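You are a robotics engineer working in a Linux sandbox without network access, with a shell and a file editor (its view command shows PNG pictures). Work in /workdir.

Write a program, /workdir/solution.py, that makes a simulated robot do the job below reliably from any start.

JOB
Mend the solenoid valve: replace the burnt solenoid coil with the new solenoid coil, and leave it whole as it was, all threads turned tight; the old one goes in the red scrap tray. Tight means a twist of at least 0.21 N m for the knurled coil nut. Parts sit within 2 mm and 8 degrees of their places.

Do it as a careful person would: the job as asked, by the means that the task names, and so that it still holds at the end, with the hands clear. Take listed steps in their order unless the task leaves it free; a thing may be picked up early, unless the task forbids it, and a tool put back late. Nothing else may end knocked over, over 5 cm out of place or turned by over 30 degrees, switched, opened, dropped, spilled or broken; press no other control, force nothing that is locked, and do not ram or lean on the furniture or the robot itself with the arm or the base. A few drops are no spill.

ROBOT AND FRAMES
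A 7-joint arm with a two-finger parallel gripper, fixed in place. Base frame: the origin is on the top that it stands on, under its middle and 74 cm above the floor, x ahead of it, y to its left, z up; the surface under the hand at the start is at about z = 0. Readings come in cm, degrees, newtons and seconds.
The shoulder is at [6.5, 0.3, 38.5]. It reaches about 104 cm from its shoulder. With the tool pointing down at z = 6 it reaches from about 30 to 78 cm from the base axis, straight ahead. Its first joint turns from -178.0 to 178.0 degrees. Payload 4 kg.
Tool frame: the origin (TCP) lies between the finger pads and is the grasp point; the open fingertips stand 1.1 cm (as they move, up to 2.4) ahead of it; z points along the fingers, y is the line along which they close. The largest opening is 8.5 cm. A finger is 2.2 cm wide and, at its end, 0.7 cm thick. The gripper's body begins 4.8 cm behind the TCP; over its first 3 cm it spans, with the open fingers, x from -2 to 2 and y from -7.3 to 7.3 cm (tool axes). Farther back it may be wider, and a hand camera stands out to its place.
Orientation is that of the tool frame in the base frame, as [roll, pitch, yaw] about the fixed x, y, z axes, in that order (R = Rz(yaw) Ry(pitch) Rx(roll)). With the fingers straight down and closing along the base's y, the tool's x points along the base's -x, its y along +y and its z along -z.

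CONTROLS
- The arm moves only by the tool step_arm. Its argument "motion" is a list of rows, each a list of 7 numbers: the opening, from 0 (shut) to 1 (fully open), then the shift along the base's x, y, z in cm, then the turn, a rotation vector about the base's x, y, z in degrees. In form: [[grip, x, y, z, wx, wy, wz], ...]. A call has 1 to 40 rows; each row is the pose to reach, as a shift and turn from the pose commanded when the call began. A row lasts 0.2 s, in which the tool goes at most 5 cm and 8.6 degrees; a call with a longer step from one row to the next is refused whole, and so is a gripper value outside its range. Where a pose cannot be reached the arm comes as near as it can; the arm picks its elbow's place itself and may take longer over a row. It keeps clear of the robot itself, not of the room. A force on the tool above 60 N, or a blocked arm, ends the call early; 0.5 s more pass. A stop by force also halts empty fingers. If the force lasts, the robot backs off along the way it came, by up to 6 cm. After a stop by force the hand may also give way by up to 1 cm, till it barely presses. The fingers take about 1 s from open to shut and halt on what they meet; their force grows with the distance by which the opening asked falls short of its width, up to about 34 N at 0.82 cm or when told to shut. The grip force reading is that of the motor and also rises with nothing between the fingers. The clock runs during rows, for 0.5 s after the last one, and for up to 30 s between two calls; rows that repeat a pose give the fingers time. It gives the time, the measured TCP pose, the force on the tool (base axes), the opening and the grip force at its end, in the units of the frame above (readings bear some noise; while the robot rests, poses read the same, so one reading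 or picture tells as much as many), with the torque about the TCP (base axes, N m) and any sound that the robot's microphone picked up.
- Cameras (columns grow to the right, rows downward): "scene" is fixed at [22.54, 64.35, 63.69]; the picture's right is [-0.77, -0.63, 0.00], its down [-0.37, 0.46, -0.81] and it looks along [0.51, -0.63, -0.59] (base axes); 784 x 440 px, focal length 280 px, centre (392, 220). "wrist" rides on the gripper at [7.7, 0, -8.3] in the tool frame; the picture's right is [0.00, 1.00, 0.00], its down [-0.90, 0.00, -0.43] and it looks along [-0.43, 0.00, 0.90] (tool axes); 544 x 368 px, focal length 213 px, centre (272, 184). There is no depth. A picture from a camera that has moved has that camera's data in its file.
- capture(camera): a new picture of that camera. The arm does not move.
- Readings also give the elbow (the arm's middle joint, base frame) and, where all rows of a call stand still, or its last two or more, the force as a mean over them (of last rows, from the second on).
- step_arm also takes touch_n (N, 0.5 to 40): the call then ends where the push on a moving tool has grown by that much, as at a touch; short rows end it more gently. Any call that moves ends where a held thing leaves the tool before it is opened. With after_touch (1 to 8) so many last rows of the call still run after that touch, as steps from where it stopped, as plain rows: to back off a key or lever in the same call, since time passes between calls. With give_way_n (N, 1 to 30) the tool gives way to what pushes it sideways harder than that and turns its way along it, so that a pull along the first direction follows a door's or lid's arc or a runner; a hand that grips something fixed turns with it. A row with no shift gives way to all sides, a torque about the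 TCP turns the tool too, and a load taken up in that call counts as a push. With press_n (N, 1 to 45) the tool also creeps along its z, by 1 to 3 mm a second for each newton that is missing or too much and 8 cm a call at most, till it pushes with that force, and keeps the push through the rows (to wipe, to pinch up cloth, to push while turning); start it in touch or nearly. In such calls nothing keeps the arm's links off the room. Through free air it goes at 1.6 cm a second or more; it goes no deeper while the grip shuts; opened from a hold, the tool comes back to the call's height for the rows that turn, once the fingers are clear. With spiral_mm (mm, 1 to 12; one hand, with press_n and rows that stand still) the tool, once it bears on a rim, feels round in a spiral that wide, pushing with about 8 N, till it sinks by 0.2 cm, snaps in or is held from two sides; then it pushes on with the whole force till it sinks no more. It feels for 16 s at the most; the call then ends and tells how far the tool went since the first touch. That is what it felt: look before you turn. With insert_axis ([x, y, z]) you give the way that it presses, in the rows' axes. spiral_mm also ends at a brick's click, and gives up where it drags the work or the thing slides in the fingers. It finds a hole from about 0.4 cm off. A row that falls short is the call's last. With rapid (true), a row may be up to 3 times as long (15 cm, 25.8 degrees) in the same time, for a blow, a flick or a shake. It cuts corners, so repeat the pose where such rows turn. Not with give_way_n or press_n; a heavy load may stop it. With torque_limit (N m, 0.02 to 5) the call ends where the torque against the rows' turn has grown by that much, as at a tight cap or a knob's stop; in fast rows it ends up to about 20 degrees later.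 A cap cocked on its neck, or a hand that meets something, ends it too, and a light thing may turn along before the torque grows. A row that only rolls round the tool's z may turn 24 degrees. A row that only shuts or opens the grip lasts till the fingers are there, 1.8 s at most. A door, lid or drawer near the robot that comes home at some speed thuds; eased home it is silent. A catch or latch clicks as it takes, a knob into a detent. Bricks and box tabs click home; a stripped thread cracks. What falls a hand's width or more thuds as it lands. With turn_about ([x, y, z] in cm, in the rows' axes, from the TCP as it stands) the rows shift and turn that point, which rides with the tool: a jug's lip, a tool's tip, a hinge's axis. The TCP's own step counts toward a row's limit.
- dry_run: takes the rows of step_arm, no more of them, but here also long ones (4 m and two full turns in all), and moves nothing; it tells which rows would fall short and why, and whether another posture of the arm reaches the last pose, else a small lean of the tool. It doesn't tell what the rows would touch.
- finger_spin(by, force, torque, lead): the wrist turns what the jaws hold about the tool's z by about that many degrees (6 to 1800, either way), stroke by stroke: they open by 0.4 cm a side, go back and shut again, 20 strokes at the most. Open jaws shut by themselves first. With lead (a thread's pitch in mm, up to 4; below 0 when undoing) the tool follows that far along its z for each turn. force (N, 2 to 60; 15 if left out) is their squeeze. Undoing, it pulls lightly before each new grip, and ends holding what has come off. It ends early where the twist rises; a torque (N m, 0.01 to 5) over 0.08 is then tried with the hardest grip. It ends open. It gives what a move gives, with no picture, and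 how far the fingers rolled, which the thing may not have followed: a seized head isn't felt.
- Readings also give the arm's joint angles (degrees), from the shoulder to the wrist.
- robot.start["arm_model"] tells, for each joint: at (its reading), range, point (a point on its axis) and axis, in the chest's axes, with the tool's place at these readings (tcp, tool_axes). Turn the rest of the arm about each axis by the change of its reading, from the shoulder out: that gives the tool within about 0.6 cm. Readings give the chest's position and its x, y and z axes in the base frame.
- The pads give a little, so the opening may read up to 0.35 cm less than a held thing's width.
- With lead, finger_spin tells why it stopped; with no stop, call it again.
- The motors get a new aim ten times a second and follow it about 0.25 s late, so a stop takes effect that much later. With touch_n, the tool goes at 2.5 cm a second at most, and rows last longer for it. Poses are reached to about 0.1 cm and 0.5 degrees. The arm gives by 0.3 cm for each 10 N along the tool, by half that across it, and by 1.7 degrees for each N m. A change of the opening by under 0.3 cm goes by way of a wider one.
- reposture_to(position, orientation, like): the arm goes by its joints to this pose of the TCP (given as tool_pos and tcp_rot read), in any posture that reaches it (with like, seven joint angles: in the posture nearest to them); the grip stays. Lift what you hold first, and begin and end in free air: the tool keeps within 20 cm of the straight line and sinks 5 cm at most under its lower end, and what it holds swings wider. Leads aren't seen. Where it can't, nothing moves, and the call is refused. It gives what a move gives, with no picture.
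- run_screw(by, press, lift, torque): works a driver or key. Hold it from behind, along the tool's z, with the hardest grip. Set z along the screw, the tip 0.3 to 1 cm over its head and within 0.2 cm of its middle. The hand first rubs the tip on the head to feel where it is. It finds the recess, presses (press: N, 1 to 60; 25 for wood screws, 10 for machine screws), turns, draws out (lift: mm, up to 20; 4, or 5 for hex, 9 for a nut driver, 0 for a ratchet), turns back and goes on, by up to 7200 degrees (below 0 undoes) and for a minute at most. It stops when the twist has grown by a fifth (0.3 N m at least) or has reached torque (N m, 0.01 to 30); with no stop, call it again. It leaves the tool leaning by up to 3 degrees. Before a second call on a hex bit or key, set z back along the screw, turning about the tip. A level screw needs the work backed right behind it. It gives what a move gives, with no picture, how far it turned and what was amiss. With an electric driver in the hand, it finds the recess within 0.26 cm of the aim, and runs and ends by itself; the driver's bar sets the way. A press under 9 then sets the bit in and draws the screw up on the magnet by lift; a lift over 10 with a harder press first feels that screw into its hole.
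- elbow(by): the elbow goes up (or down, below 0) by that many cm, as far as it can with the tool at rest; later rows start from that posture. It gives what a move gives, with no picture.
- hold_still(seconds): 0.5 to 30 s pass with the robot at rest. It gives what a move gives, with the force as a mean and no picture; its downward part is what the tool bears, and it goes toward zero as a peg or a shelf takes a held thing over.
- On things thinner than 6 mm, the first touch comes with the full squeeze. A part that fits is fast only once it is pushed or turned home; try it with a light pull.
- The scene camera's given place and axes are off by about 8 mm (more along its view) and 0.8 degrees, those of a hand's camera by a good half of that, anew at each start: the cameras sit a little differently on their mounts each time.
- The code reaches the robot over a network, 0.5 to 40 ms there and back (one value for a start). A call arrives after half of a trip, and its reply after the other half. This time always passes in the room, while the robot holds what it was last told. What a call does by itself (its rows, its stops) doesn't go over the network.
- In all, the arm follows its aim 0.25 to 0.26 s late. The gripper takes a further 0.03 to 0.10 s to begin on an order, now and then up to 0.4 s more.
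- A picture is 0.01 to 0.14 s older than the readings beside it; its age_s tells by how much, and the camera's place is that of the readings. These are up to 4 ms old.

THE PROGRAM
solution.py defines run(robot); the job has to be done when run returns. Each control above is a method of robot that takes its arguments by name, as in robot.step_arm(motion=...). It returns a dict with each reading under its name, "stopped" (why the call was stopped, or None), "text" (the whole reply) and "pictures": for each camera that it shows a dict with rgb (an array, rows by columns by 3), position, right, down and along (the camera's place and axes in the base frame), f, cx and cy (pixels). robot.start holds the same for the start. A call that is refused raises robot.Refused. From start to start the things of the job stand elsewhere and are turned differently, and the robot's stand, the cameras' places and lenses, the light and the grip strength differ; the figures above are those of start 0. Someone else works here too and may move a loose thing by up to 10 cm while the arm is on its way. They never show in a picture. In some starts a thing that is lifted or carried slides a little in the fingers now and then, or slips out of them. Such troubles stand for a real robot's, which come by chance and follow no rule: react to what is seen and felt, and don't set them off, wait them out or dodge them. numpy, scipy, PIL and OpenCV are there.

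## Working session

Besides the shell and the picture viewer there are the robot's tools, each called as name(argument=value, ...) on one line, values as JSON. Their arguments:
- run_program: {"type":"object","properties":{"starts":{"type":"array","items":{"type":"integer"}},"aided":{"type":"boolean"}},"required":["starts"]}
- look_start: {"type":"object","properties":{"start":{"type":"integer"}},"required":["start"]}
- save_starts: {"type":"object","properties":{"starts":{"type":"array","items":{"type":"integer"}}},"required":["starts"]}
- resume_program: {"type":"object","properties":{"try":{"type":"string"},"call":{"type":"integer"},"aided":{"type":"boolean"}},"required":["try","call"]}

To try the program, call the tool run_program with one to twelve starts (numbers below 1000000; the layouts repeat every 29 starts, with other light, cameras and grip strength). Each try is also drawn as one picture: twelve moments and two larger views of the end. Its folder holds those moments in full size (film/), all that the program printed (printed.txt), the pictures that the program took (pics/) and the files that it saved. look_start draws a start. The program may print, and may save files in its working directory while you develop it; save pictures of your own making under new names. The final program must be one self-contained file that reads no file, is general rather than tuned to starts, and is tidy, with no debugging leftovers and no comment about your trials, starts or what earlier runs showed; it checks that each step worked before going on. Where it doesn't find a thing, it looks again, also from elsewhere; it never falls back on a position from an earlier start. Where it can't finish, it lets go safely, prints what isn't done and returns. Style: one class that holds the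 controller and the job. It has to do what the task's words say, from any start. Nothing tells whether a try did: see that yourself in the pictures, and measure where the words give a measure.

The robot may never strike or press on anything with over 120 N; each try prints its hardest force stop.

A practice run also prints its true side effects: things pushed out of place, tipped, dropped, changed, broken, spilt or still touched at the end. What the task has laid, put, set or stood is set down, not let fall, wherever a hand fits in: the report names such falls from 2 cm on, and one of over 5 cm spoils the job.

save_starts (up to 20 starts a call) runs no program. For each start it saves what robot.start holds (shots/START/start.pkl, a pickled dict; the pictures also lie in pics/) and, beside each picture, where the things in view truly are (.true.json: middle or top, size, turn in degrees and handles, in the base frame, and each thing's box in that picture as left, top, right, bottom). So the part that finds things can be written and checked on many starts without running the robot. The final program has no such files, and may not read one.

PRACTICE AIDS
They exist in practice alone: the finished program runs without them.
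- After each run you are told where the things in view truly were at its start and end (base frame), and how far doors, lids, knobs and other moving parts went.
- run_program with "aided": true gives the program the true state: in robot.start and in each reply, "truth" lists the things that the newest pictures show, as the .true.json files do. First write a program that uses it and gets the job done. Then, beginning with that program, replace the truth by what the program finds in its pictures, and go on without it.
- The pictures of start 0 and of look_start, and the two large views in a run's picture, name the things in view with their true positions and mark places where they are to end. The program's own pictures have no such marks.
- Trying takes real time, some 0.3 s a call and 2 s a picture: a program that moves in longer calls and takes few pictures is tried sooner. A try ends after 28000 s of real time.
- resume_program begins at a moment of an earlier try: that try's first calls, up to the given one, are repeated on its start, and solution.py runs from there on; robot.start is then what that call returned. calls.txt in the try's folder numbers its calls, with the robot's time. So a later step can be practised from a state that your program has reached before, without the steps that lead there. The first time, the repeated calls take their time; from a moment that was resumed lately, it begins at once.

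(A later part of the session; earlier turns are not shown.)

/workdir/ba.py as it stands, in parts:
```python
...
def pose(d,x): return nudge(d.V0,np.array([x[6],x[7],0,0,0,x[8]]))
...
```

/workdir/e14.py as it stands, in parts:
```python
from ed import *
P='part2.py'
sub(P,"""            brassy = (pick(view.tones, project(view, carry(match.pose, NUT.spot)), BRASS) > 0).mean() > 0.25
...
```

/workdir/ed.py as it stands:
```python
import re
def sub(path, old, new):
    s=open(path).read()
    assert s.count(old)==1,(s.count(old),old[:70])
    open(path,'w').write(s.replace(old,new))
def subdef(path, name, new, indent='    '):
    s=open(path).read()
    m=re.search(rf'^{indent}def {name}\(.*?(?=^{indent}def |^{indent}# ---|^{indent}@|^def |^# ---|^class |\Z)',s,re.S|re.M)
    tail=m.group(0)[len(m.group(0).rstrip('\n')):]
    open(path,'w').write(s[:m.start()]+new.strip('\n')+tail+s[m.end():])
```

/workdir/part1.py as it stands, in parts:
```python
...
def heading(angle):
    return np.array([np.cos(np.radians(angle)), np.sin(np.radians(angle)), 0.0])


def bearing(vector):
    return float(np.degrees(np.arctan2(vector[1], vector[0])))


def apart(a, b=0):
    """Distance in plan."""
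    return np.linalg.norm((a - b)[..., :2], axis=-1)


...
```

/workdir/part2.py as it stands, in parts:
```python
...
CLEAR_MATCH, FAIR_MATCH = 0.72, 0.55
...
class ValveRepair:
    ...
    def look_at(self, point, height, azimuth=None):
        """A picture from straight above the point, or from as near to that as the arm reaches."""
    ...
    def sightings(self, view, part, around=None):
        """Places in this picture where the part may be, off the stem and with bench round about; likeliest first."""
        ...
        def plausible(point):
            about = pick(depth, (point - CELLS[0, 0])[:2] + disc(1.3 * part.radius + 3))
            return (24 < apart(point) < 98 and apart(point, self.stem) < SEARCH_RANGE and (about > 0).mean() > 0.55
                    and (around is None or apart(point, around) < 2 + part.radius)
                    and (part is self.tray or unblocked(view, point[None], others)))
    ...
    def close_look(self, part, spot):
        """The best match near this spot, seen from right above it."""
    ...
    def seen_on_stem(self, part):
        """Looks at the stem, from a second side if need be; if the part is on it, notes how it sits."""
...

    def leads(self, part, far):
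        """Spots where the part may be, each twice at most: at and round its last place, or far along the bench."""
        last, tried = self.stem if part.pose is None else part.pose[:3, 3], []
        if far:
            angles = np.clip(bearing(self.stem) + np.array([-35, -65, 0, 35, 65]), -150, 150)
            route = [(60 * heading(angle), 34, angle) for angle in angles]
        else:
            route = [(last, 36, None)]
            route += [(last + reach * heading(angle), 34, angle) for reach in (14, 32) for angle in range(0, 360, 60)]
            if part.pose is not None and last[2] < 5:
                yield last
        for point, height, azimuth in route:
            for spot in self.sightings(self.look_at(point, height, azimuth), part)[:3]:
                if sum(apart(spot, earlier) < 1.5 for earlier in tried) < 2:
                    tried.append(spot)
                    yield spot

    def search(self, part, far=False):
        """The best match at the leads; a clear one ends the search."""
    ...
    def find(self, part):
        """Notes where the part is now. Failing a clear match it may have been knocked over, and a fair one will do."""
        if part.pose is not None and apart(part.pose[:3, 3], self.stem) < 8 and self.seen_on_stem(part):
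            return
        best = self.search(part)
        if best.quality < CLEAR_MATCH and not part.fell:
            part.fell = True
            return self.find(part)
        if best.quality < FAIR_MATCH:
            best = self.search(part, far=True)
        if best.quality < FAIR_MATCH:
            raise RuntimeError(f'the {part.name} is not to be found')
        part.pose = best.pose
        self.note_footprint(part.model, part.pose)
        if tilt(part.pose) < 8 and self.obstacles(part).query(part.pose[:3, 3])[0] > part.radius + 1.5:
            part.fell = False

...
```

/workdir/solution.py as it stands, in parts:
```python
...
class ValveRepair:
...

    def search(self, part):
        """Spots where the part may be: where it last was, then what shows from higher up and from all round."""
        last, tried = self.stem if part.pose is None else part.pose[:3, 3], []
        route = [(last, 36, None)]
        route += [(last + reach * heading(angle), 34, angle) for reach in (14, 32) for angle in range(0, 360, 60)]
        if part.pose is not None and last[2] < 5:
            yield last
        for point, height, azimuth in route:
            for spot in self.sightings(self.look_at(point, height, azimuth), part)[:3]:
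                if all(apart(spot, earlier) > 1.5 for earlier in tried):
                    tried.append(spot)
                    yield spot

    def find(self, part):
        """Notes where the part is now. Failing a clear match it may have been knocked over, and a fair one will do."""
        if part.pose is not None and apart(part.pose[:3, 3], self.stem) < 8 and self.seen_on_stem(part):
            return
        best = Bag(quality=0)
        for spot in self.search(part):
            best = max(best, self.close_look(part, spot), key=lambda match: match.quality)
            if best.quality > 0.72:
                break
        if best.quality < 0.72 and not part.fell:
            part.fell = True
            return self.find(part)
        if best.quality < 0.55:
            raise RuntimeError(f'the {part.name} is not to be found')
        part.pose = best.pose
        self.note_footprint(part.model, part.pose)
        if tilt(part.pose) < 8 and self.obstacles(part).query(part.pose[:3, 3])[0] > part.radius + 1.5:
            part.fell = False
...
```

run_program(starts=[147,163,156,151,166,169,171,161,146,153,158,165], aided=true)

```text
start 147: the program ran to its end; ended at 513 s after 290 calls; force stops 0; side effects: none; picture: runs/050_start147/film.png
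truly, at the start (base frame, cm): solenoid coil middle [32.2, 49.7, 2.2], turned 20.0 degrees; solenoid coil middle [19.5, 53.0, 12.8], turned 90.0 degrees; knurled coil nut middle [19.0, 53.0, 15.8], turned 90.0 degrees; burnt solenoid coil middle [19.5, 53.0, 7.7], turned 90.0 degrees
truly, at the end (base frame, cm): solenoid coil middle [32.2, 49.7, 2.2], turned 20.0 degrees; coil spacer middle [19.0, 53.0, 10.3], turned 90.0 degrees; solenoid coil middle [19.5, 53.0, 12.8], turned 90.0 degrees; knurled coil nut middle [19.0, 53.0, 15.8], turned 90.0 degrees; burnt solenoid coil middle [19.5, 53.0, 7.7], turned 90.0 degrees; leaflet middle [-55.1, 53.0, 13.3], turned -90.0 degrees; leaflet middle [-15.6, 46.0, 13.3], turned 88.0 degrees; lid middle [-45.0, 5.0, 15.3], turned -85.0 degrees; penetrating oil can middle [-45.0, 5.0, 8.1], turned -85.0 degrees
nut 0; nut 0; spacer 0; spacer q0.55/c0.92@[20.82 56.48  4.78]y2t0; upper q0.71/c0.29@[-8.99 63.28  3.01]y-31t90; upper 0
real 616 troubles []

start 163: the program ran to its end; ended at 513 s after 290 calls; force stops 0; side effects: none; picture: runs/050_start163/film.png
truly, at the start (base frame, cm): solenoid coil middle [37.1, 26.3, 2.2], turned 142.0 degrees; coil spacer middle [29.0, 43.0, 10.3], turned 90.0 degrees; solenoid coil middle [29.5, 43.0, 12.8], turned 90.0 degrees; knurled coil nut middle [29.0, 43.0, 15.8], turned 90.0 degrees; burnt solenoid coil middle [29.5, 43.0, 7.7], turned 90.0 degrees; red scrap tray top [26.0, 70.0, 0.4], turned 90.0 degrees
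truly, at the end (base frame, cm): solenoid coil middle [37.1, 26.3, 2.2], turned 142.0 degrees; coil spacer middle [29.0, 43.0, 10.3], turned 90.0 degrees; solenoid coil middle [29.5, 43.0, 12.8], turned 90.0 degrees; knurled coil nut middle [29.0, 43.0, 15.8], turned 90.0 degrees; burnt solenoid coil middle [29.5, 43.0, 7.7], turned 90.0 degrees; red scrap tray top [26.0, 70.0, 0.4], turned 90.0 degrees; leaflet middle [-45.1, 43.0, 13.3], turned -90.0 degrees; leaflet middle [-2.8, 44.1, 13.3], turned 90.0 degrees
nut 0; nut 0; spacer q0.52/c0.92@[30.8  39.65  4.78]y1t0; spacer q0.53/c0.89@[30.73 46.46  4.78]y-3t0; upper 0; upper 0
real 599 troubles []

start 156: the program ran to its end; ended at 548 s after 313 calls; force stops 0; side effects: none; picture: runs/050_start156/film.png
truly, at the start (base frame, cm): solenoid coil middle [44.4, 23.7, 2.2], turned 145.0 degrees; coil spacer middle [36.8, 31.1, 10.3], turned 45.0 degrees; solenoid coil middle [37.1, 30.8, 12.8], turned 45.0 degrees; knurled coil nut middle [36.8, 31.1, 15.8], turned 45.0 degrees; burnt solenoid coil middle [37.1, 30.8, 7.7], turned 45.0 degrees; red scrap tray top [53.7, 52.3, 0.4], turned 45.0 degrees; leaflet middle [10.4, 54.0, 13.3], turned 47.0 degrees
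truly, at the end (base frame, cm): solenoid coil middle [44.4, 23.7, 2.2], turned 145.0 degrees; coil spacer middle [36.8, 31.1, 10.3], turned 45.0 degrees; solenoid coil middle [37.1, 30.8, 12.8], turned 45.0 degrees; knurled coil nut middle [36.8, 31.1, 15.8], turned 45.0 degrees; burnt solenoid coil middle [37.1, 30.8, 7.7], turned 45.0 degrees; red scrap tray top [53.7, 52.3, 0.4], turned 45.0 degrees; lid middle [-42.4, 42.4, 15.3], turned -130.0 degrees; leaflet middle [10.4, 54.0, 13.3], turned 47.0 degrees; penetrating oil can middle [-42.4, 42.4, 8.1], turned -130.0 degrees; leaflet middle [-15.7, 83.5, 13.3], turned -135.0 degrees
nut 0; nut 0; spacer q0.54/c0.82@[40.47 32.27  4.78]y-20t0; spacer q0.56/c0.96@[40.31 32.51  4.78]y2t0; upper q0.63/c1.00@[ 8.36 19.43  2.1 ]y180t90; upper 0
real 699 troubles []

start 151: the program ran to its end; ended at 728 s after 356 calls; force stops 0; side effects: none; picture: runs/050_start151/film.png
truly, at the start (base frame, cm): solenoid coil middle [42.3, -2.6, 2.2], turned -14.0 degrees; coil spacer middle [52.3, -15.6, 10.3], turned -45.0 degrees; solenoid coil middle [52.0, -15.9, 12.8], turned -45.0 degrees; knurled coil nut middle [52.3, -15.6, 15.8], turned -45.0 degrees; burnt solenoid coil middle [52.0, -15.9, 7.7], turned -45.0 degrees; red scrap tray top [73.5, -32.5, 0.4], turned -45.0 degrees; leaflet middle [62.0, 4.9, 13.3], turned -56.0 degrees
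truly, at the end (base frame, cm): solenoid coil middle [42.3, -2.6, 2.2], turned -14.0 degrees; coil spacer middle [52.3, -15.6, 10.3], turned -45.0 degrees; solenoid coil middle [52.0, -15.9, 12.8], turned -45.0 degrees; knurled coil nut middle [52.3, -15.6, 15.8], turned -45.0 degrees; burnt solenoid coil middle [52.0, -15.9, 7.7], turned -45.0 degrees; red scrap tray top [73.5, -32.5, 0.4], turned -45.0 degrees; lid middle [63.6, 63.6, 15.3], turned 140.0 degrees; penetrating oil can middle [63.6, 63.6, 8.1], turned 140.0 degrees
nut q0.51/c0.80@[44.76 15.81  0.85]y0t0; nut 0; spacer q0.53/c0.92@[ 48.7  -14.41   4.78]y5t0; spacer q0.53/c0.92@[ 48.04 -13.72   4.78]y3t0; upper q0.68/c0.23@[61.69 -4.98  2.1 ]y31t90; upper 0
real 881 troubles []

start 166: the program ran to its end; ended at 674 s after 362 calls; force stops 0; side effects: none; picture: runs/050_start166/film.png
truly, at the start (base frame, cm): solenoid coil middle [41.0, 36.8, 2.2], turned -20.0 degrees; coil spacer middle [34.0, 48.0, 10.3], turned 90.0 degrees; solenoid coil middle [34.5, 48.0, 12.8], turned 90.0 degrees; knurled coil nut middle [34.0, 48.0, 15.8], turned 90.0 degrees; burnt solenoid coil middle [34.5, 48.0, 7.7], turned 90.0 degrees; red scrap tray top [31.0, 75.0, 0.4], turned 90.0 degrees; leaflet middle [1.3, 48.6, 13.3], turned 95.0 degrees
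truly, at the end (base frame, cm): solenoid coil middle [41.0, 36.8, 2.2], turned -20.0 degrees; coil spacer middle [34.0, 48.0, 10.3], turned 90.0 degrees; solenoid coil middle [34.5, 48.0, 12.8], turned 90.0 degrees; knurled coil nut middle [34.0, 48.0, 15.8], turned 90.0 degrees; burnt solenoid coil middle [34.5, 48.0, 7.7], turned 90.0 degrees; red scrap tray top [31.0, 75.0, 0.4], turned 90.0 degrees; leaflet middle [1.3, 48.6, 13.3], turned 95.0 degrees; scrap tray middle [31.0, 75.0, 1.5], turned 90.0 degrees
nut q0.53/c0.94@[10.91 30.79  0.85]y0t0; nut q0.54/c1.00@[-32.    30.54   0.85]y0t0; spacer q0.52/c0.96@[35.68 44.78  4.78]y2t0; spacer q0.54/c0.93@[35.8  44.73  4.78]y-4t0; upper q0.59/c0.10@[ 6.53 66.48  2.1 ]y-85t90; upper 0
real 839 troubles []

start 169: the program ran to its end; ended at 599 s after 335 calls; force stops 0; side effects: none; picture: runs/050_start169/film.png
truly, at the start (base frame, cm): solenoid coil middle [51.1, -28.1, 2.2], turned 128.0 degrees; coil spacer middle [53.0, -19.0, 10.3], turned 0.0 degrees; solenoid coil middle [53.0, -19.5, 12.8], turned 0.0 degrees; knurled coil nut middle [53.0, -19.0, 15.8], turned 0.0 degrees; burnt solenoid coil middle [53.0, -19.5, 7.7], turned 0.0 degrees; red scrap tray top [80.0, -16.0, 0.4], turned 0.0 degrees; leaflet middle [45.5, 14.2, 13.3], turned 17.0 degrees
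truly, at the end (base frame, cm): solenoid coil middle [51.1, -28.1, 2.2], turned 128.0 degrees; coil spacer middle [53.0, -19.0, 10.3], turned 0.0 degrees; solenoid coil middle [53.0, -19.5, 12.8], turned 0.0 degrees; knurled coil nut middle [53.0, -19.0, 15.8], turned 0.0 degrees; burnt solenoid coil middle [53.0, -19.5, 7.7], turned 0.0 degrees; red scrap tray top [80.0, -16.0, 0.4], turned 0.0 degrees; leaflet middle [53.0, 55.1, 13.3], turned 180.0 degrees; leaflet middle [45.5, 14.2, 13.3], turned 17.0 degrees; lid middle [5.0, 45.0, 15.3], turned -175.0 degrees; penetrating oil can middle [5.0, 45.0, 8.1], turned -175.0 degrees
nut q0.53/c0.92@[29.95  0.89  0.85]y0t0; nut q0.57/c0.93@[30.12  0.94  0.85]y0t0; spacer q0.53/c0.92@[ 48.54 -20.58   4.78]y3t0; spacer q0.55/c0.97@[ 48.78 -20.64   4.78]y-5t0; upper 0; upper 0
real 706 troubles []

start 171: the program ran to its end; ended at 765 s after 401 calls; force stops 0; side effects: none; picture: runs/050_start171/film.png
truly, at the start (base frame, cm): solenoid coil middle [58.9, -11.1, 2.2], turned -89.0 degrees; coil spacer middle [53.0, 1.0, 10.3], turned 0.0 degrees; solenoid coil middle [53.0, 0.5, 12.8], turned 0.0 degrees; knurled coil nut middle [53.0, 1.0, 15.8], turned 0.0 degrees; burnt solenoid coil middle [53.0, 0.5, 7.7], turned 0.0 degrees; red scrap tray top [80.0, 4.0, 0.4], turned 0.0 degrees; leaflet middle [40.2, 21.9, 13.3], turned 9.0 degrees
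truly, at the end (base frame, cm): solenoid coil middle [58.9, -11.1, 2.2], turned -89.0 degrees; coil spacer middle [53.0, 1.0, 10.3], turned 0.0 degrees; solenoid coil middle [53.0, 0.5, 12.8], turned 0.0 degrees; knurled coil nut middle [53.0, 1.0, 15.8], turned 0.0 degrees; burnt solenoid coil middle [53.0, 0.5, 7.7], turned 0.0 degrees; red scrap tray top [80.0, 4.0, 0.4], turned 0.0 degrees; leaflet middle [40.2, 21.9, 13.3], turned 9.0 degrees
nut q0.56/c0.92@[23.51 19.77  0.85]y0t0; nut 0; spacer q0.56/c0.95@[56.37 -0.75  4.78]y-9t0; spacer q0.54/c0.96@[48.91 -0.68  4.78]y-6t0; upper q0.58/c-0.11@[58.72 18.32  3.01]y70t90; upper 0
real 851 troubles []

start 161: the program ran to its end; ended at 727 s after 370 calls; force stops 0; side effects: none; picture: runs/050_start161/film.png
truly, at the start (base frame, cm): solenoid coil middle [37.6, 31.7, 2.2], turned 90.0 degrees; coil spacer middle [43.0, 21.0, 10.3], turned 0.0 degrees; solenoid coil middle [43.0, 20.5, 12.8], turned 0.0 degrees; knurled coil nut middle [43.0, 21.0, 15.8], turned 0.0 degrees; burnt solenoid coil middle [43.0, 20.5, 7.7], turned 0.0 degrees; red scrap tray top [70.0, 24.0, 0.4], turned 0.0 degrees
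truly, at the end (base frame, cm): solenoid coil middle [37.6, 31.7, 2.2], turned 90.0 degrees; coil spacer middle [43.0, 21.0, 10.3], turned 0.0 degrees; solenoid coil middle [43.0, 20.5, 12.8], turned 0.0 degrees; knurled coil nut middle [43.0, 21.0, 15.8], turned 0.0 degrees; burnt solenoid coil middle [43.0, 20.5, 7.7], turned 0.0 degrees; red scrap tray top [70.0, 24.0, 0.4], turned 0.0 degrees; leaflet middle [50.2, 47.8, 13.3], turned -8.0 degrees; scrap tray middle [70.0, 24.0, 1.5], turned 0.0 degrees
nut 0; nut 0; spacer q0.52/c0.85@[46.47 19.19  4.78]y12t0; spacer 0; upper q0.59/c0.21@[57.27 40.24  3.01]y-130t90; upper 0
real 884 troubles []

start 146: the program ran to its end; ended at 600 s after 310 calls; force stops 0; side effects: none; picture: runs/050_start146/film.png
truly, at the start (base frame, cm): solenoid coil middle [42.0, 13.1, 2.2], turned -67.0 degrees; coil spacer middle [43.8, 31.1, 10.3], turned 45.0 degrees; solenoid coil middle [44.2, 30.8, 12.8], turned 45.0 degrees; knurled coil nut middle [43.8, 31.1, 15.8], turned 45.0 degrees; burnt solenoid coil middle [44.2, 30.8, 7.7], turned 45.0 degrees; red scrap tray top [60.8, 52.3, 0.4], turned 45.0 degrees; leaflet middle [19.5, 40.9, 13.3], turned 35.0 degrees
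truly, at the end (base frame, cm): solenoid coil middle [42.0, 13.1, 2.2], turned -67.0 degrees; coil spacer middle [43.8, 31.1, 10.3], turned 45.0 degrees; solenoid coil middle [44.2, 30.8, 12.8], turned 45.0 degrees; knurled coil nut middle [43.8, 31.1, 15.8], turned 45.0 degrees; burnt solenoid coil middle [44.2, 30.8, 7.7], turned 45.0 degrees; red scrap tray top [60.8, 52.3, 0.4], turned 45.0 degrees; leaflet middle [19.5, 40.9, 13.3], turned 35.0 degrees
nut 0; nut 0; spacer 0; spacer q0.54/c0.85@[45.13 34.73  4.78]y5t0; upper q0.75/c0.98@[ 6.84 19.45  2.1 ]y-179t90; upper 0
real 742 troubles []

start 153: the program ran to its end; ended at 573 s after 309 calls; force stops 0; side effects: none; picture: runs/050_start153/film.png
truly, at the start (base frame, cm): solenoid coil middle [27.8, 41.9, 2.2], turned 100.0 degrees; coil spacer middle [19.0, 53.0, 10.3], turned 90.0 degrees; solenoid coil middle [19.5, 53.0, 12.8], turned 90.0 degrees; knurled coil nut middle [19.0, 53.0, 15.8], turned 90.0 degrees; burnt solenoid coil middle [19.5, 53.0, 7.7], turned 90.0 degrees; red scrap tray top [16.0, 80.0, 0.4], turned 90.0 degrees; leaflet middle [-15.7, 45.5, 13.3], turned 79.0 degrees
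truly, at the end (base frame, cm): solenoid coil middle [27.8, 41.9, 2.2], turned 100.0 degrees; coil spacer middle [19.0, 53.0, 10.3], turned 90.0 degrees; solenoid coil middle [19.5, 53.0, 12.8], turned 90.0 degrees; knurled coil nut middle [19.0, 53.0, 15.8], turned 90.0 degrees; burnt solenoid coil middle [19.5, 53.0, 7.7], turned 90.0 degrees; red scrap tray top [16.0, 80.0, 0.4], turned 90.0 degrees; leaflet middle [-55.1, 53.0, 13.3], turned -90.0 degrees; leaflet middle [-15.7, 45.5, 13.3], turned 79.0 degrees; lid middle [-45.0, 5.0, 15.3], turned -85.0 degrees; penetrating oil can middle [-45.0, 5.0, 8.1], turned -85.0 degrees
nut 0; nut 0; spacer q0.56/c0.96@[20.82 56.39  4.78]y-5t0; spacer q0.57/c0.94@[20.86 56.38  4.78]y-2t0; upper 0; upper 0
real 743 troubles []

start 158: the program ran to its end; ended at 490 s after 269 calls; force stops 0; side effects: none; picture: runs/050_start158/film.png
truly, at the start (base frame, cm): solenoid coil middle [28.6, 41.2, 2.2], turned 108.0 degrees; solenoid coil middle [29.5, 53.0, 12.8], turned 90.0 degrees; knurled coil nut middle [29.0, 53.0, 15.8], turned 90.0 degrees; burnt solenoid coil middle [29.5, 53.0, 7.7], turned 90.0 degrees; red scrap tray top [26.0, 80.0, 0.4], turned 90.0 degrees
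truly, at the end (base frame, cm): solenoid coil middle [28.6, 41.2, 2.2], turned 108.0 degrees; solenoid coil middle [29.5, 53.0, 12.8], turned 90.0 degrees; knurled coil nut middle [29.0, 53.0, 15.8], turned 90.0 degrees; burnt solenoid coil middle [29.5, 53.0, 7.7], turned 90.0 degrees; red scrap tray top [26.0, 80.0, 0.4], turned 90.0 degrees; leaflet middle [-45.1, 53.0, 13.3], turned -90.0 degrees; lid middle [-35.0, 5.0, 15.3], turned -85.0 degrees; leaflet middle [2.8, 48.7, 13.3], turned 78.0 degrees
nut 0; nut 0; spacer 0; spacer 0; upper 0; upper 0
real 620 troubles []

start 165: the program ran to its end; ended at 537 s after 305 calls; force stops 0; side effects: none; picture: runs/050_start165/film.png
truly, at the start (base frame, cm): solenoid coil middle [21.9, 81.9, 2.2], turned 173.0 degrees; coil spacer middle [26.0, 52.0, 10.3], turned -90.0 degrees; solenoid coil middle [25.5, 52.0, 12.8], turned -90.0 degrees; knurled coil nut middle [26.0, 52.0, 15.8], turned -90.0 degrees; burnt solenoid coil middle [25.5, 52.0, 7.7], turned -90.0 degrees; red scrap tray top [29.0, 25.0, 0.4], turned -90.0 degrees; scrap tray middle [29.0, 25.0, 1.5], turned -90.0 degrees
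truly, at the end (base frame, cm): solenoid coil middle [21.9, 81.9, 2.2], turned 173.0 degrees; coil spacer middle [26.0, 52.0, 10.3], turned -90.0 degrees; solenoid coil middle [25.5, 52.0, 12.8], turned -90.0 degrees; knurled coil nut middle [26.0, 52.0, 15.8], turned -90.0 degrees; burnt solenoid coil middle [25.5, 52.0, 7.7], turned -90.0 degrees; red scrap tray top [29.0, 25.0, 0.4], turned -90.0 degrees
nut q0.59/c0.96@[27.86 48.    5.17]y0t0; nut 0; spacer q0.55/c0.91@[24.22 55.38  4.78]y-6t0; spacer q0.56/c0.92@[24.37 55.54  4.78]y1t0; upper 0; upper 0
real 707 troubles []
```

```bash
cd /workdir && cp final_v6.py solution.py
```

```text
(no output)
```

```bash
cd /workdir && cat > e15.py <<'EOF'
from ed import *
P='part2.py'
s=open(P).read()
a=s.index('    def leads(self, part, far):'); b=s.index('        part.pose = best.pose\n        self.note_footprint')
s=s[:a]+'''    def search(self, part):
        """Spots where the part may be, each twice at most: its last place, then all round it, then along the bench."""
        last, tried = self.stem if part.pose is None else part.pose[:3, 3], []
        route = [(last, 36, None)]
        route += [(last + reach * heading(angle), 34, angle) for reach in (14, 32) for angle in range(0, 360, 60)]
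        route += [(60 * heading(angle), 34, angle)
                  for angle in np.clip(bearing(self.stem) + np.array([-35, -65, 0, 35, 65]), -150, 150)]
        if part.pose is not None and last[2] < 5:
            yield last
        for point, height, azimuth in route:
            for spot in self.sightings(self.look_at(point, height, azimuth), part)[:3]:
                if sum(apart(spot, earlier) < 1.5 for earlier in tried) < 2:
                    tried.append(spot)
                    yield spot

    def find(self, part):
        """Notes where the part is now. Failing a clear match it may have been knocked over, and a fair one will do."""
        if part.pose is not None and apart(part.pose[:3, 3], self.stem) < 8 and self.seen_on_stem(part):
            return
        best = Bag(quality=0)
        for spot in self.search(part):
            best = max(best, self.close_look(part, spot), key=lambda match: match.quality)
            if best.quality > CLEAR_MATCH:
                break
        if best.quality < CLEAR_MATCH and not part.fell:
            part.fell = True
            return self.find(part)
        if best.quality < FAIR_MATCH:
            raise RuntimeError(f'the {part.name} is not to be found')
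'''+s[b:]
open(P,'w').write(s)
sub(P,"return (24 < apart(point) < 98 and","return (28 < apart(point) < 98 and")
EOF
python3 e15.py; awk 'length>120' part1.py part2.py; cat part1.py part2.py > solution.py; python3 -m pyflakes solution.py 2>&1 | head; python3 -c "import solution"; cp solution.py final_v8.py; diff final_v6.py final_v8.py; md5sum solution.py
```

```text
python3.13: No module named pyflakes
422a423
> CLEAR_MATCH, FAIR_MATCH = 0.72, 0.55
425a427
> SEARCH_RANGE = 72         # how far from the valve a part is looked for
433c435
< MAP_X, MAP_Y = np.arange(-30.0, 111), np.arange(-110.0, 111)
---
> MAP_X, MAP_Y = np.arange(-70.0, 111), np.arange(-110.0, 111)
603,605c605,611
<         """Straight up till the hand and what it holds are off the bench, and off the stem if near it."""
<         lowest = self.held.pose[2, 3] - self.held.half if self.held else self.tool[2, 3] - 2.4
<         near = self.valve is not None and apart(self.tool[:3, 3], self.stem) < 6
---
>         """Straight up till the hand and what it holds are off the bench, and off the stem if near it.
> 
>         A part that catches on the stem is put back and let go.
>         """
>         start, part = self.tool, self.held
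>         lowest = part.pose[2, 3] - part.half if part else start[2, 3] - 2.4
>         near = self.valve is not None and apart(start[:3, 3], self.stem) < 6
607,608c613,617
<         if rise > 0:
<             self.move(raised(self.tool, rise), pace=1.2)
---
>         guard = {'touch_n': 20} if part and self.on_stem(part) else {}
>         if rise > 0 and self.move(raised(start, rise), pace=1.2, **guard):
>             self.move(start, pace=0.4, touch_n=15)
>             self.let_go()
>             raise InterruptedError(f'the {part.name} catches on the stem')
616a626,628
>         if self.tool[2, 3] < CLUTTER_TOP + 7:
>             self.move(place(4 * unit(self.tool[:3, 3] * FLAT)) @ self.tool, touch_n=8)
>             raise InterruptedError('the arm is too folded to rise')
688c700
<         near = apart(CELLS, self.stem) < 70
---
>         near = apart(CELLS, self.stem) < SEARCH_RANGE + 20
802,803c814,816
<             return (24 < apart(point) < 98 and (around is None or apart(point, around) < 2 + part.radius)
<                     and (about > 0).mean() > 0.55 and (part is self.tray or unblocked(view, point[None], others)))
---
>             return (28 < apart(point) < 98 and apart(point, self.stem) < SEARCH_RANGE and (about > 0).mean() > 0.55
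>                     and (around is None or apart(point, around) < 2 + part.radius)
>                     and (part is self.tray or unblocked(view, point[None], others)))
806c819,820
<         return [match.pose[:3, 3] for match in matches if match.quality > 0.35 and match.colour > 0.1]
---
>         least = 0.35 if around is None else 0.15
>         return [match.pose[:3, 3] for match in matches if match.quality > least and match.colour > 0.1]
820,822c834,837
<             brassy = (pick(view.tones, project(view, carry(match.pose, NUT.spot)), BRASS) > 0).mean() > 0.25
<             match.quality = (match.quality + KNURL_ALLOWANCE) * brassy
<         if lying(match.pose) and match.quality > 0.55:
---
>             on_it, round_it = ((pick(view.tones, project(view, points), BRASS) > 0).mean()
>                                for points in (carry(match.pose, NUT.spot), match.pose[:3, 3] + circle(2.4, 0)))
>             match.quality = (match.quality + KNURL_ALLOWANCE) * (on_it > 0.25 and round_it < 0.15)
>         if lying(match.pose) and match.quality > FAIR_MATCH:
860c875
<         """Spots where the part may be: where it last was, then what shows from higher up and from all round."""
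---
>         """Spots where the part may be, each twice at most: its last place, then all round it, then along the bench."""
863a879,880
>         route += [(60 * heading(angle), 34, angle)
>                   for angle in np.clip(bearing(self.stem) + np.array([-35, -65, 0, 35, 65]), -150, 150)]
868c885
<                 if all(apart(spot, earlier) > 1.5 for earlier in tried):
---
>                 if sum(apart(spot, earlier) < 1.5 for earlier in tried) < 2:
879c896
<             if best.quality > 0.72:
---
>             if best.quality > CLEAR_MATCH:
881c898
<         if best.quality < 0.72 and not part.fell:
---
>         if best.quality < CLEAR_MATCH and not part.fell:
884c901
<         if best.quality < 0.55:
---
>         if best.quality < FAIR_MATCH:
1159c1176
<             if self.seated(part) and abs(self.misturned(part)) < 4.5:
---
>             if self.seated(part) and abs(self.misturned(part)) < 4:
494a1d5cdffa2d1891f0fe040b657e8e  solution.py
```

run_program(starts=[1024,1025,1026,1027,1028,1029,1030,1031,1032,1033,1034,1035])

```text
start 1024: the program ran to its end; ended at 720 s after 376 calls; force stops 0; side effects: none; picture: runs/051_start1024/film.png
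truly, at the start (base frame, cm): solenoid coil middle [16.9, 70.4, 2.2], turned 99.0 degrees; coil spacer middle [26.0, 52.0, 10.3], turned -90.0 degrees; solenoid coil middle [25.5, 52.0, 12.8], turned -90.0 degrees; knurled coil nut middle [26.0, 52.0, 15.8], turned -90.0 degrees; burnt solenoid coil middle [25.5, 52.0, 7.7], turned -90.0 degrees; red scrap tray top [29.0, 25.0, 0.4], turned -90.0 degrees
truly, at the end (base frame, cm): solenoid coil middle [25.5, 52.0, 7.7], turned -90.0 degrees; solenoid coil middle [25.5, 52.0, 12.8], turned -90.0 degrees; knurled coil nut middle [26.0, 52.0, 15.8], turned -34.0 degrees; burnt solenoid coil middle [29.3, 25.5, 2.6], turned 131.0 degrees; red scrap tray top [29.0, 25.0, 0.4], turned -90.0 degrees; leaflet middle [56.3, 61.5, 13.3], turned -85.0 degrees; scrap tray middle [29.0, 25.0, 1.5], turned -90.0 degrees

start 1025: the program ran to its end; ended at 617 s after 305 calls; force stops 0; side effects: none; picture: runs/051_start1025/film.png
truly, at the start (base frame, cm): solenoid coil middle [61.3, 37.5, 2.2], turned -143.0 degrees; coil spacer middle [55.2, 18.4, 10.3], turned -135.0 degrees; solenoid coil middle [54.8, 18.7, 12.8], turned -135.0 degrees; knurled coil nut middle [55.2, 18.4, 15.8], turned -135.0 degrees; burnt solenoid coil middle [54.8, 18.7, 7.7], turned -135.0 degrees; red scrap tray top [38.2, -2.8, 0.4], turned -135.0 degrees; scrap tray middle [38.2, -2.8, 1.5], turned -135.0 degrees
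truly, at the end (base frame, cm): solenoid coil middle [54.8, 18.7, 7.7], turned -134.0 degrees; coil spacer middle [55.1, 18.4, 10.2], turned -135.0 degrees; solenoid coil middle [54.8, 18.8, 12.8], turned -135.0 degrees; knurled coil nut middle [55.2, 18.4, 15.8], turned -48.0 degrees; burnt solenoid coil middle [38.7, -2.7, 2.6], turned 86.0 degrees; red scrap tray top [38.2, -2.8, 0.4], turned -135.0 degrees; leaflet middle [84.9, 6.3, 13.3], turned -139.0 degrees; scrap tray middle [38.2, -2.8, 1.5], turned -135.0 degrees

start 1026: the program ran to its end; ended at 636 s after 326 calls; force stops 0; side effects: none; picture: runs/051_start1026/film.png
truly, at the start (base frame, cm): solenoid coil middle [44.4, 23.7, 2.2], turned 145.0 degrees; coil spacer middle [36.8, 31.1, 10.3], turned 45.0 degrees; solenoid coil middle [37.1, 30.8, 12.8], turned 45.0 degrees; knurled coil nut middle [36.8, 31.1, 15.8], turned 45.0 degrees; burnt solenoid coil middle [37.1, 30.8, 7.7], turned 45.0 degrees; red scrap tray top [53.7, 52.3, 0.4], turned 45.0 degrees
truly, at the end (base frame, cm): solenoid coil middle [37.1, 30.8, 7.7], turned 45.0 degrees; coil spacer middle [36.8, 31.1, 10.2], turned 45.0 degrees; solenoid coil middle [37.1, 30.8, 12.8], turned 45.0 degrees; knurled coil nut middle [36.8, 31.1, 15.8], turned 121.0 degrees; burnt solenoid coil middle [53.9, 52.4, 2.6], turned 134.0 degrees; red scrap tray top [53.7, 52.3, 0.4], turned 45.0 degrees; scrap tray middle [53.7, 52.3, 1.5], turned 45.0 degrees; leaflet middle [10.4, 54.0, 13.3], turned 47.0 degrees

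start 1027: the program ran to its end; ended at 632 s after 316 calls; force stops 0; side effects: none; picture: runs/051_start1027/film.png
truly, at the start (base frame, cm): solenoid coil middle [42.3, 30.5, 2.2], turned -25.0 degrees; coil spacer middle [34.0, 38.0, 10.3], turned 90.0 degrees; solenoid coil middle [34.5, 38.0, 12.8], turned 90.0 degrees; knurled coil nut middle [34.0, 38.0, 15.8], turned 90.0 degrees; burnt solenoid coil middle [34.5, 38.0, 7.7], turned 90.0 degrees; red scrap tray top [31.0, 65.0, 0.4], turned 90.0 degrees; leaflet middle [4.8, 44.3, 13.3], turned 100.0 degrees
truly, at the end (base frame, cm): solenoid coil middle [34.5, 38.0, 7.7], turned 92.0 degrees; coil spacer middle [34.0, 38.0, 10.2], turned 89.0 degrees; solenoid coil middle [34.4, 38.0, 12.8], turned 89.0 degrees; knurled coil nut middle [34.0, 38.0, 15.8], turned 179.0 degrees; burnt solenoid coil middle [31.2, 65.2, 2.6], turned 155.0 degrees; red scrap tray top [31.0, 65.0, 0.4], turned 90.0 degrees; leaflet middle [4.8, 44.3, 13.3], turned 100.0 degrees; scrap tray middle [31.0, 65.0, 1.5], turned 90.0 degrees

start 1028: the program ran to its end; ended at 645 s after 321 calls; force stops 0; side effects: none; picture: runs/051_start1028/film.png
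truly, at the start (base frame, cm): solenoid coil middle [28.6, 41.2, 2.2], turned 108.0 degrees; coil spacer middle [29.0, 53.0, 10.3], turned 90.0 degrees; solenoid coil middle [29.5, 53.0, 12.8], turned 90.0 degrees; knurled coil nut middle [29.0, 53.0, 15.8], turned 90.0 degrees; burnt solenoid coil middle [29.5, 53.0, 7.7], turned 90.0 degrees; red scrap tray top [26.0, 80.0, 0.4], turned 90.0 degrees
truly, at the end (base frame, cm): solenoid coil middle [29.5, 53.0, 7.7], turned 90.0 degrees; solenoid coil middle [29.5, 53.0, 12.8], turned 90.0 degrees; knurled coil nut middle [29.0, 53.0, 15.8], turned 172.0 degrees; burnt solenoid coil middle [25.8, 80.0, 2.6], turned 163.0 degrees; red scrap tray top [26.0, 80.0, 0.4], turned 90.0 degrees; leaflet middle [2.9, 48.7, 13.3], turned 78.0 degrees; scrap tray middle [26.0, 80.0, 1.5], turned 90.0 degrees

start 1029: the program ran to its end; ended at 629 s after 313 calls; force stops 0; side effects: none; picture: runs/051_start1029/film.png
truly, at the start (base frame, cm): solenoid coil middle [34.7, 40.4, 2.2], turned -69.0 degrees; coil spacer middle [19.0, 53.0, 10.3], turned 90.0 degrees; solenoid coil middle [19.5, 53.0, 12.8], turned 90.0 degrees; knurled coil nut middle [19.0, 53.0, 15.8], turned 90.0 degrees; burnt solenoid coil middle [19.5, 53.0, 7.7], turned 90.0 degrees; red scrap tray top [16.0, 80.0, 0.4], turned 90.0 degrees; leaflet middle [-8.7, 45.7, 13.3], turned 84.0 degrees
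truly, at the end (base frame, cm): solenoid coil middle [19.5, 53.0, 7.7], turned 90.0 degrees; coil spacer middle [19.0, 53.0, 10.2], turned 90.0 degrees; solenoid coil middle [19.5, 53.0, 12.8], turned 90.0 degrees; knurled coil nut middle [19.0, 53.0, 15.8], turned -129.0 degrees; burnt solenoid coil middle [15.7, 80.0, 2.6], turned 170.0 degrees; red scrap tray top [16.0, 80.0, 0.4], turned 90.0 degrees; leaflet middle [-8.7, 45.7, 13.3], turned 84.0 degrees; scrap tray middle [16.0, 80.0, 1.5], turned 90.0 degrees

start 1030: the program ran to its end; ended at 714 s after 363 calls; force stops 0; side effects: none; picture: runs/051_start1030/film.png
truly, at the start (base frame, cm): solenoid coil middle [36.8, 34.9, 2.2], turned 21.0 degrees; coil spacer middle [29.0, 53.0, 10.3], turned 90.0 degrees; solenoid coil middle [29.5, 53.0, 12.8], turned 90.0 degrees; knurled coil nut middle [29.0, 53.0, 15.8], turned 90.0 degrees; burnt solenoid coil middle [29.5, 53.0, 7.7], turned 90.0 degrees; red scrap tray top [26.0, 80.0, 0.4], turned 90.0 degrees; leaflet middle [3.6, 52.1, 13.3], turned 103.0 degrees
truly, at the end (base frame, cm): solenoid coil middle [29.5, 53.0, 7.7], turned 92.0 degrees; solenoid coil middle [29.5, 53.0, 12.8], turned 90.0 degrees; knurled coil nut middle [29.0, 53.0, 15.8], turned 151.0 degrees; burnt solenoid coil middle [25.8, 79.6, 2.6], turned 162.0 degrees; red scrap tray top [26.0, 80.0, 0.4], turned 90.0 degrees; leaflet middle [3.6, 52.1, 13.3], turned 103.0 degrees; scrap tray middle [26.0, 80.0, 1.5], turned 90.0 degrees

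start 1031: the program ran to its end; ended at 727 s after 367 calls; force stops 0; side effects: none; picture: runs/051_start1031/film.png
truly, at the start (base frame, cm): solenoid coil middle [37.6, 31.7, 2.2], turned 90.0 degrees; coil spacer middle [43.0, 21.0, 10.3], turned 0.0 degrees; solenoid coil middle [43.0, 20.5, 12.8], turned 0.0 degrees; knurled coil nut middle [43.0, 21.0, 15.8], turned 0.0 degrees; burnt solenoid coil middle [43.0, 20.5, 7.7], turned 0.0 degrees; red scrap tray top [70.0, 24.0, 0.4], turned 0.0 degrees; leaflet middle [50.2, 47.8, 13.3], turned -8.0 degrees
truly, at the end (base frame, cm): solenoid coil middle [43.0, 20.5, 7.7], turned 0.0 degrees; coil spacer middle [43.1, 21.0, 10.2], turned 39.0 degrees; solenoid coil middle [43.0, 20.5, 12.8], turned -4.0 degrees; knurled coil nut middle [43.0, 21.0, 15.8], turned 77.0 degrees; burnt solenoid coil middle [70.5, 24.0, 2.6], turned 109.0 degrees; red scrap tray top [70.0, 24.0, 0.4], turned 0.0 degrees; leaflet middle [50.2, 47.8, 13.3], turned -8.0 degrees; scrap tray middle [70.0, 24.0, 1.5], turned 0.0 degrees

start 1032: the program ran to its end; ended at 635 s after 309 calls; force stops 0; side effects: none; picture: runs/051_start1032/film.png
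truly, at the start (base frame, cm): solenoid coil middle [32.8, 34.8, 2.2], turned -104.0 degrees; coil spacer middle [29.0, 53.0, 10.3], turned 90.0 degrees; solenoid coil middle [29.5, 53.0, 12.8], turned 90.0 degrees; knurled coil nut middle [29.0, 53.0, 15.8], turned 90.0 degrees; burnt solenoid coil middle [29.5, 53.0, 7.7], turned 90.0 degrees; red scrap tray top [26.0, 80.0, 0.4], turned 90.0 degrees; leaflet middle [0.0, 52.0, 13.3], turned 92.0 degrees
truly, at the end (base frame, cm): solenoid coil middle [29.5, 53.0, 7.7], turned 90.0 degrees; coil spacer middle [29.0, 53.0, 10.2], turned 90.0 degrees; solenoid coil middle [29.5, 53.0, 12.8], turned 90.0 degrees; knurled coil nut middle [29.0, 53.0, 15.8], turned 173.0 degrees; burnt solenoid coil middle [26.0, 79.9, 2.6], turned 162.0 degrees; red scrap tray top [26.0, 80.0, 0.4], turned 90.0 degrees; leaflet middle [0.0, 52.0, 13.3], turned 92.0 degrees; scrap tray middle [26.0, 80.0, 1.5], turned 90.0 degrees

start 1033: the program ran to its end; ended at 639 s after 328 calls; force stops 0; side effects: none; picture: runs/051_start1033/film.png
truly, at the start (base frame, cm): solenoid coil middle [37.1, 26.3, 2.2], turned 142.0 degrees; coil spacer middle [29.0, 43.0, 10.3], turned 90.0 degrees; solenoid coil middle [29.5, 43.0, 12.8], turned 90.0 degrees; knurled coil nut middle [29.0, 43.0, 15.8], turned 90.0 degrees; burnt solenoid coil middle [29.5, 43.0, 7.7], turned 90.0 degrees; red scrap tray top [26.0, 70.0, 0.4], turned 90.0 degrees; leaflet middle [-2.8, 44.1, 13.3], turned 90.0 degrees; scrap tray middle [26.0, 70.0, 1.5], turned 90.0 degrees
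truly, at the end (base frame, cm): solenoid coil middle [29.5, 43.0, 7.7], turned 90.0 degrees; coil spacer middle [29.0, 43.0, 10.2], turned 88.0 degrees; solenoid coil middle [29.4, 43.0, 12.8], turned 90.0 degrees; knurled coil nut middle [29.0, 43.0, 15.8], turned 169.0 degrees; burnt solenoid coil middle [26.2, 70.2, 2.6], turned 156.0 degrees; red scrap tray top [26.0, 70.0, 0.4], turned 90.0 degrees; leaflet middle [-2.8, 44.1, 13.3], turned 90.0 degrees; scrap tray middle [26.0, 70.0, 1.5], turned 90.0 degrees

start 1034: the program ran to its end; ended at 630 s after 311 calls; force stops 0; side effects: none; picture: runs/051_start1034/film.png
truly, at the start (base frame, cm): solenoid coil middle [30.7, 32.1, 2.2], turned -112.0 degrees; coil spacer middle [29.0, 53.0, 10.3], turned 90.0 degrees; solenoid coil middle [29.5, 53.0, 12.8], turned 90.0 degrees; knurled coil nut middle [29.0, 53.0, 15.8], turned 90.0 degrees; burnt solenoid coil middle [29.5, 53.0, 7.7], turned 90.0 degrees; red scrap tray top [26.0, 80.0, 0.4], turned 90.0 degrees
truly, at the end (base frame, cm): solenoid coil middle [29.4, 53.0, 7.7], turned 91.0 degrees; solenoid coil middle [29.5, 53.0, 12.8], turned 90.0 degrees; knurled coil nut middle [29.0, 53.0, 15.8], turned 173.0 degrees; burnt solenoid coil middle [25.6, 79.0, 2.6], turned 161.0 degrees; red scrap tray top [26.0, 80.0, 0.4], turned 90.0 degrees; scrap tray middle [26.0, 80.0, 1.5], turned 90.0 degrees; leaflet middle [-5.0, 50.7, 13.3], turned 72.0 degrees

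start 1035: the program ran to its end; ended at 683 s after 351 calls; force stops 0; side effects: none; picture: runs/051_start1035/film.png
truly, at the start (base frame, cm): solenoid coil middle [21.9, 81.9, 2.2], turned 173.0 degrees; coil spacer middle [26.0, 52.0, 10.3], turned -90.0 degrees; solenoid coil middle [25.5, 52.0, 12.8], turned -90.0 degrees; knurled coil nut middle [26.0, 52.0, 15.8], turned -90.0 degrees; burnt solenoid coil middle [25.5, 52.0, 7.7], turned -90.0 degrees; red scrap tray top [29.0, 25.0, 0.4], turned -90.0 degrees
truly, at the end (base frame, cm): solenoid coil middle [25.5, 52.0, 7.7], turned -87.0 degrees; solenoid coil middle [25.5, 52.0, 12.8], turned -90.0 degrees; knurled coil nut middle [26.0, 52.0, 15.8], turned -3.0 degrees; burnt solenoid coil middle [29.3, 25.5, 2.6], turned 131.0 degrees; red scrap tray top [29.0, 25.0, 0.4], turned -90.0 degrees; leaflet middle [56.2, 62.7, 13.3], turned -99.0 degrees; scrap tray middle [29.0, 25.0, 1.5], turned -90.0 degrees
```

```bash
cd /workdir; for r in runs/051_*; do echo $r printed=$(wc -c < $r/printed.txt) slips=$(grep -c hold_still $r/calls.txt) spins=$(grep -c finger_spin $r/calls.txt) lastspin=$(grep finger_spin $r/calls.txt | tail -1 | cut -d' ' -f1) calls=$(wc -l < $r/calls.txt); done
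```

```text
runs/051_start1024 printed=0 slips=3 spins=1 lastspin=364 calls=375
runs/051_start1025 printed=0 slips=0 spins=1 lastspin=294 calls=305
runs/051_start1026 printed=0 slips=0 spins=1 lastspin=315 calls=326
runs/051_start1027 printed=0 slips=0 spins=1 lastspin=305 calls=316
runs/051_start1028 printed=0 slips=0 spins=1 lastspin=310 calls=321
runs/051_start1029 printed=0 slips=0 spins=1 lastspin=301 calls=312
runs/051_start1030 printed=0 slips=3 spins=1 lastspin=352 calls=363
runs/051_start1031 printed=0 slips=1 spins=1 lastspin=356 calls=367
runs/051_start1032 printed=0 slips=0 spins=1 lastspin=298 calls=309
runs/051_start1033 printed=0 slips=1 spins=1 lastspin=317 calls=328
runs/051_start1034 printed=0 slips=0 spins=1 lastspin=300 calls=311
runs/051_start1035 printed=0 slips=0 spins=1 lastspin=340 calls=351
```

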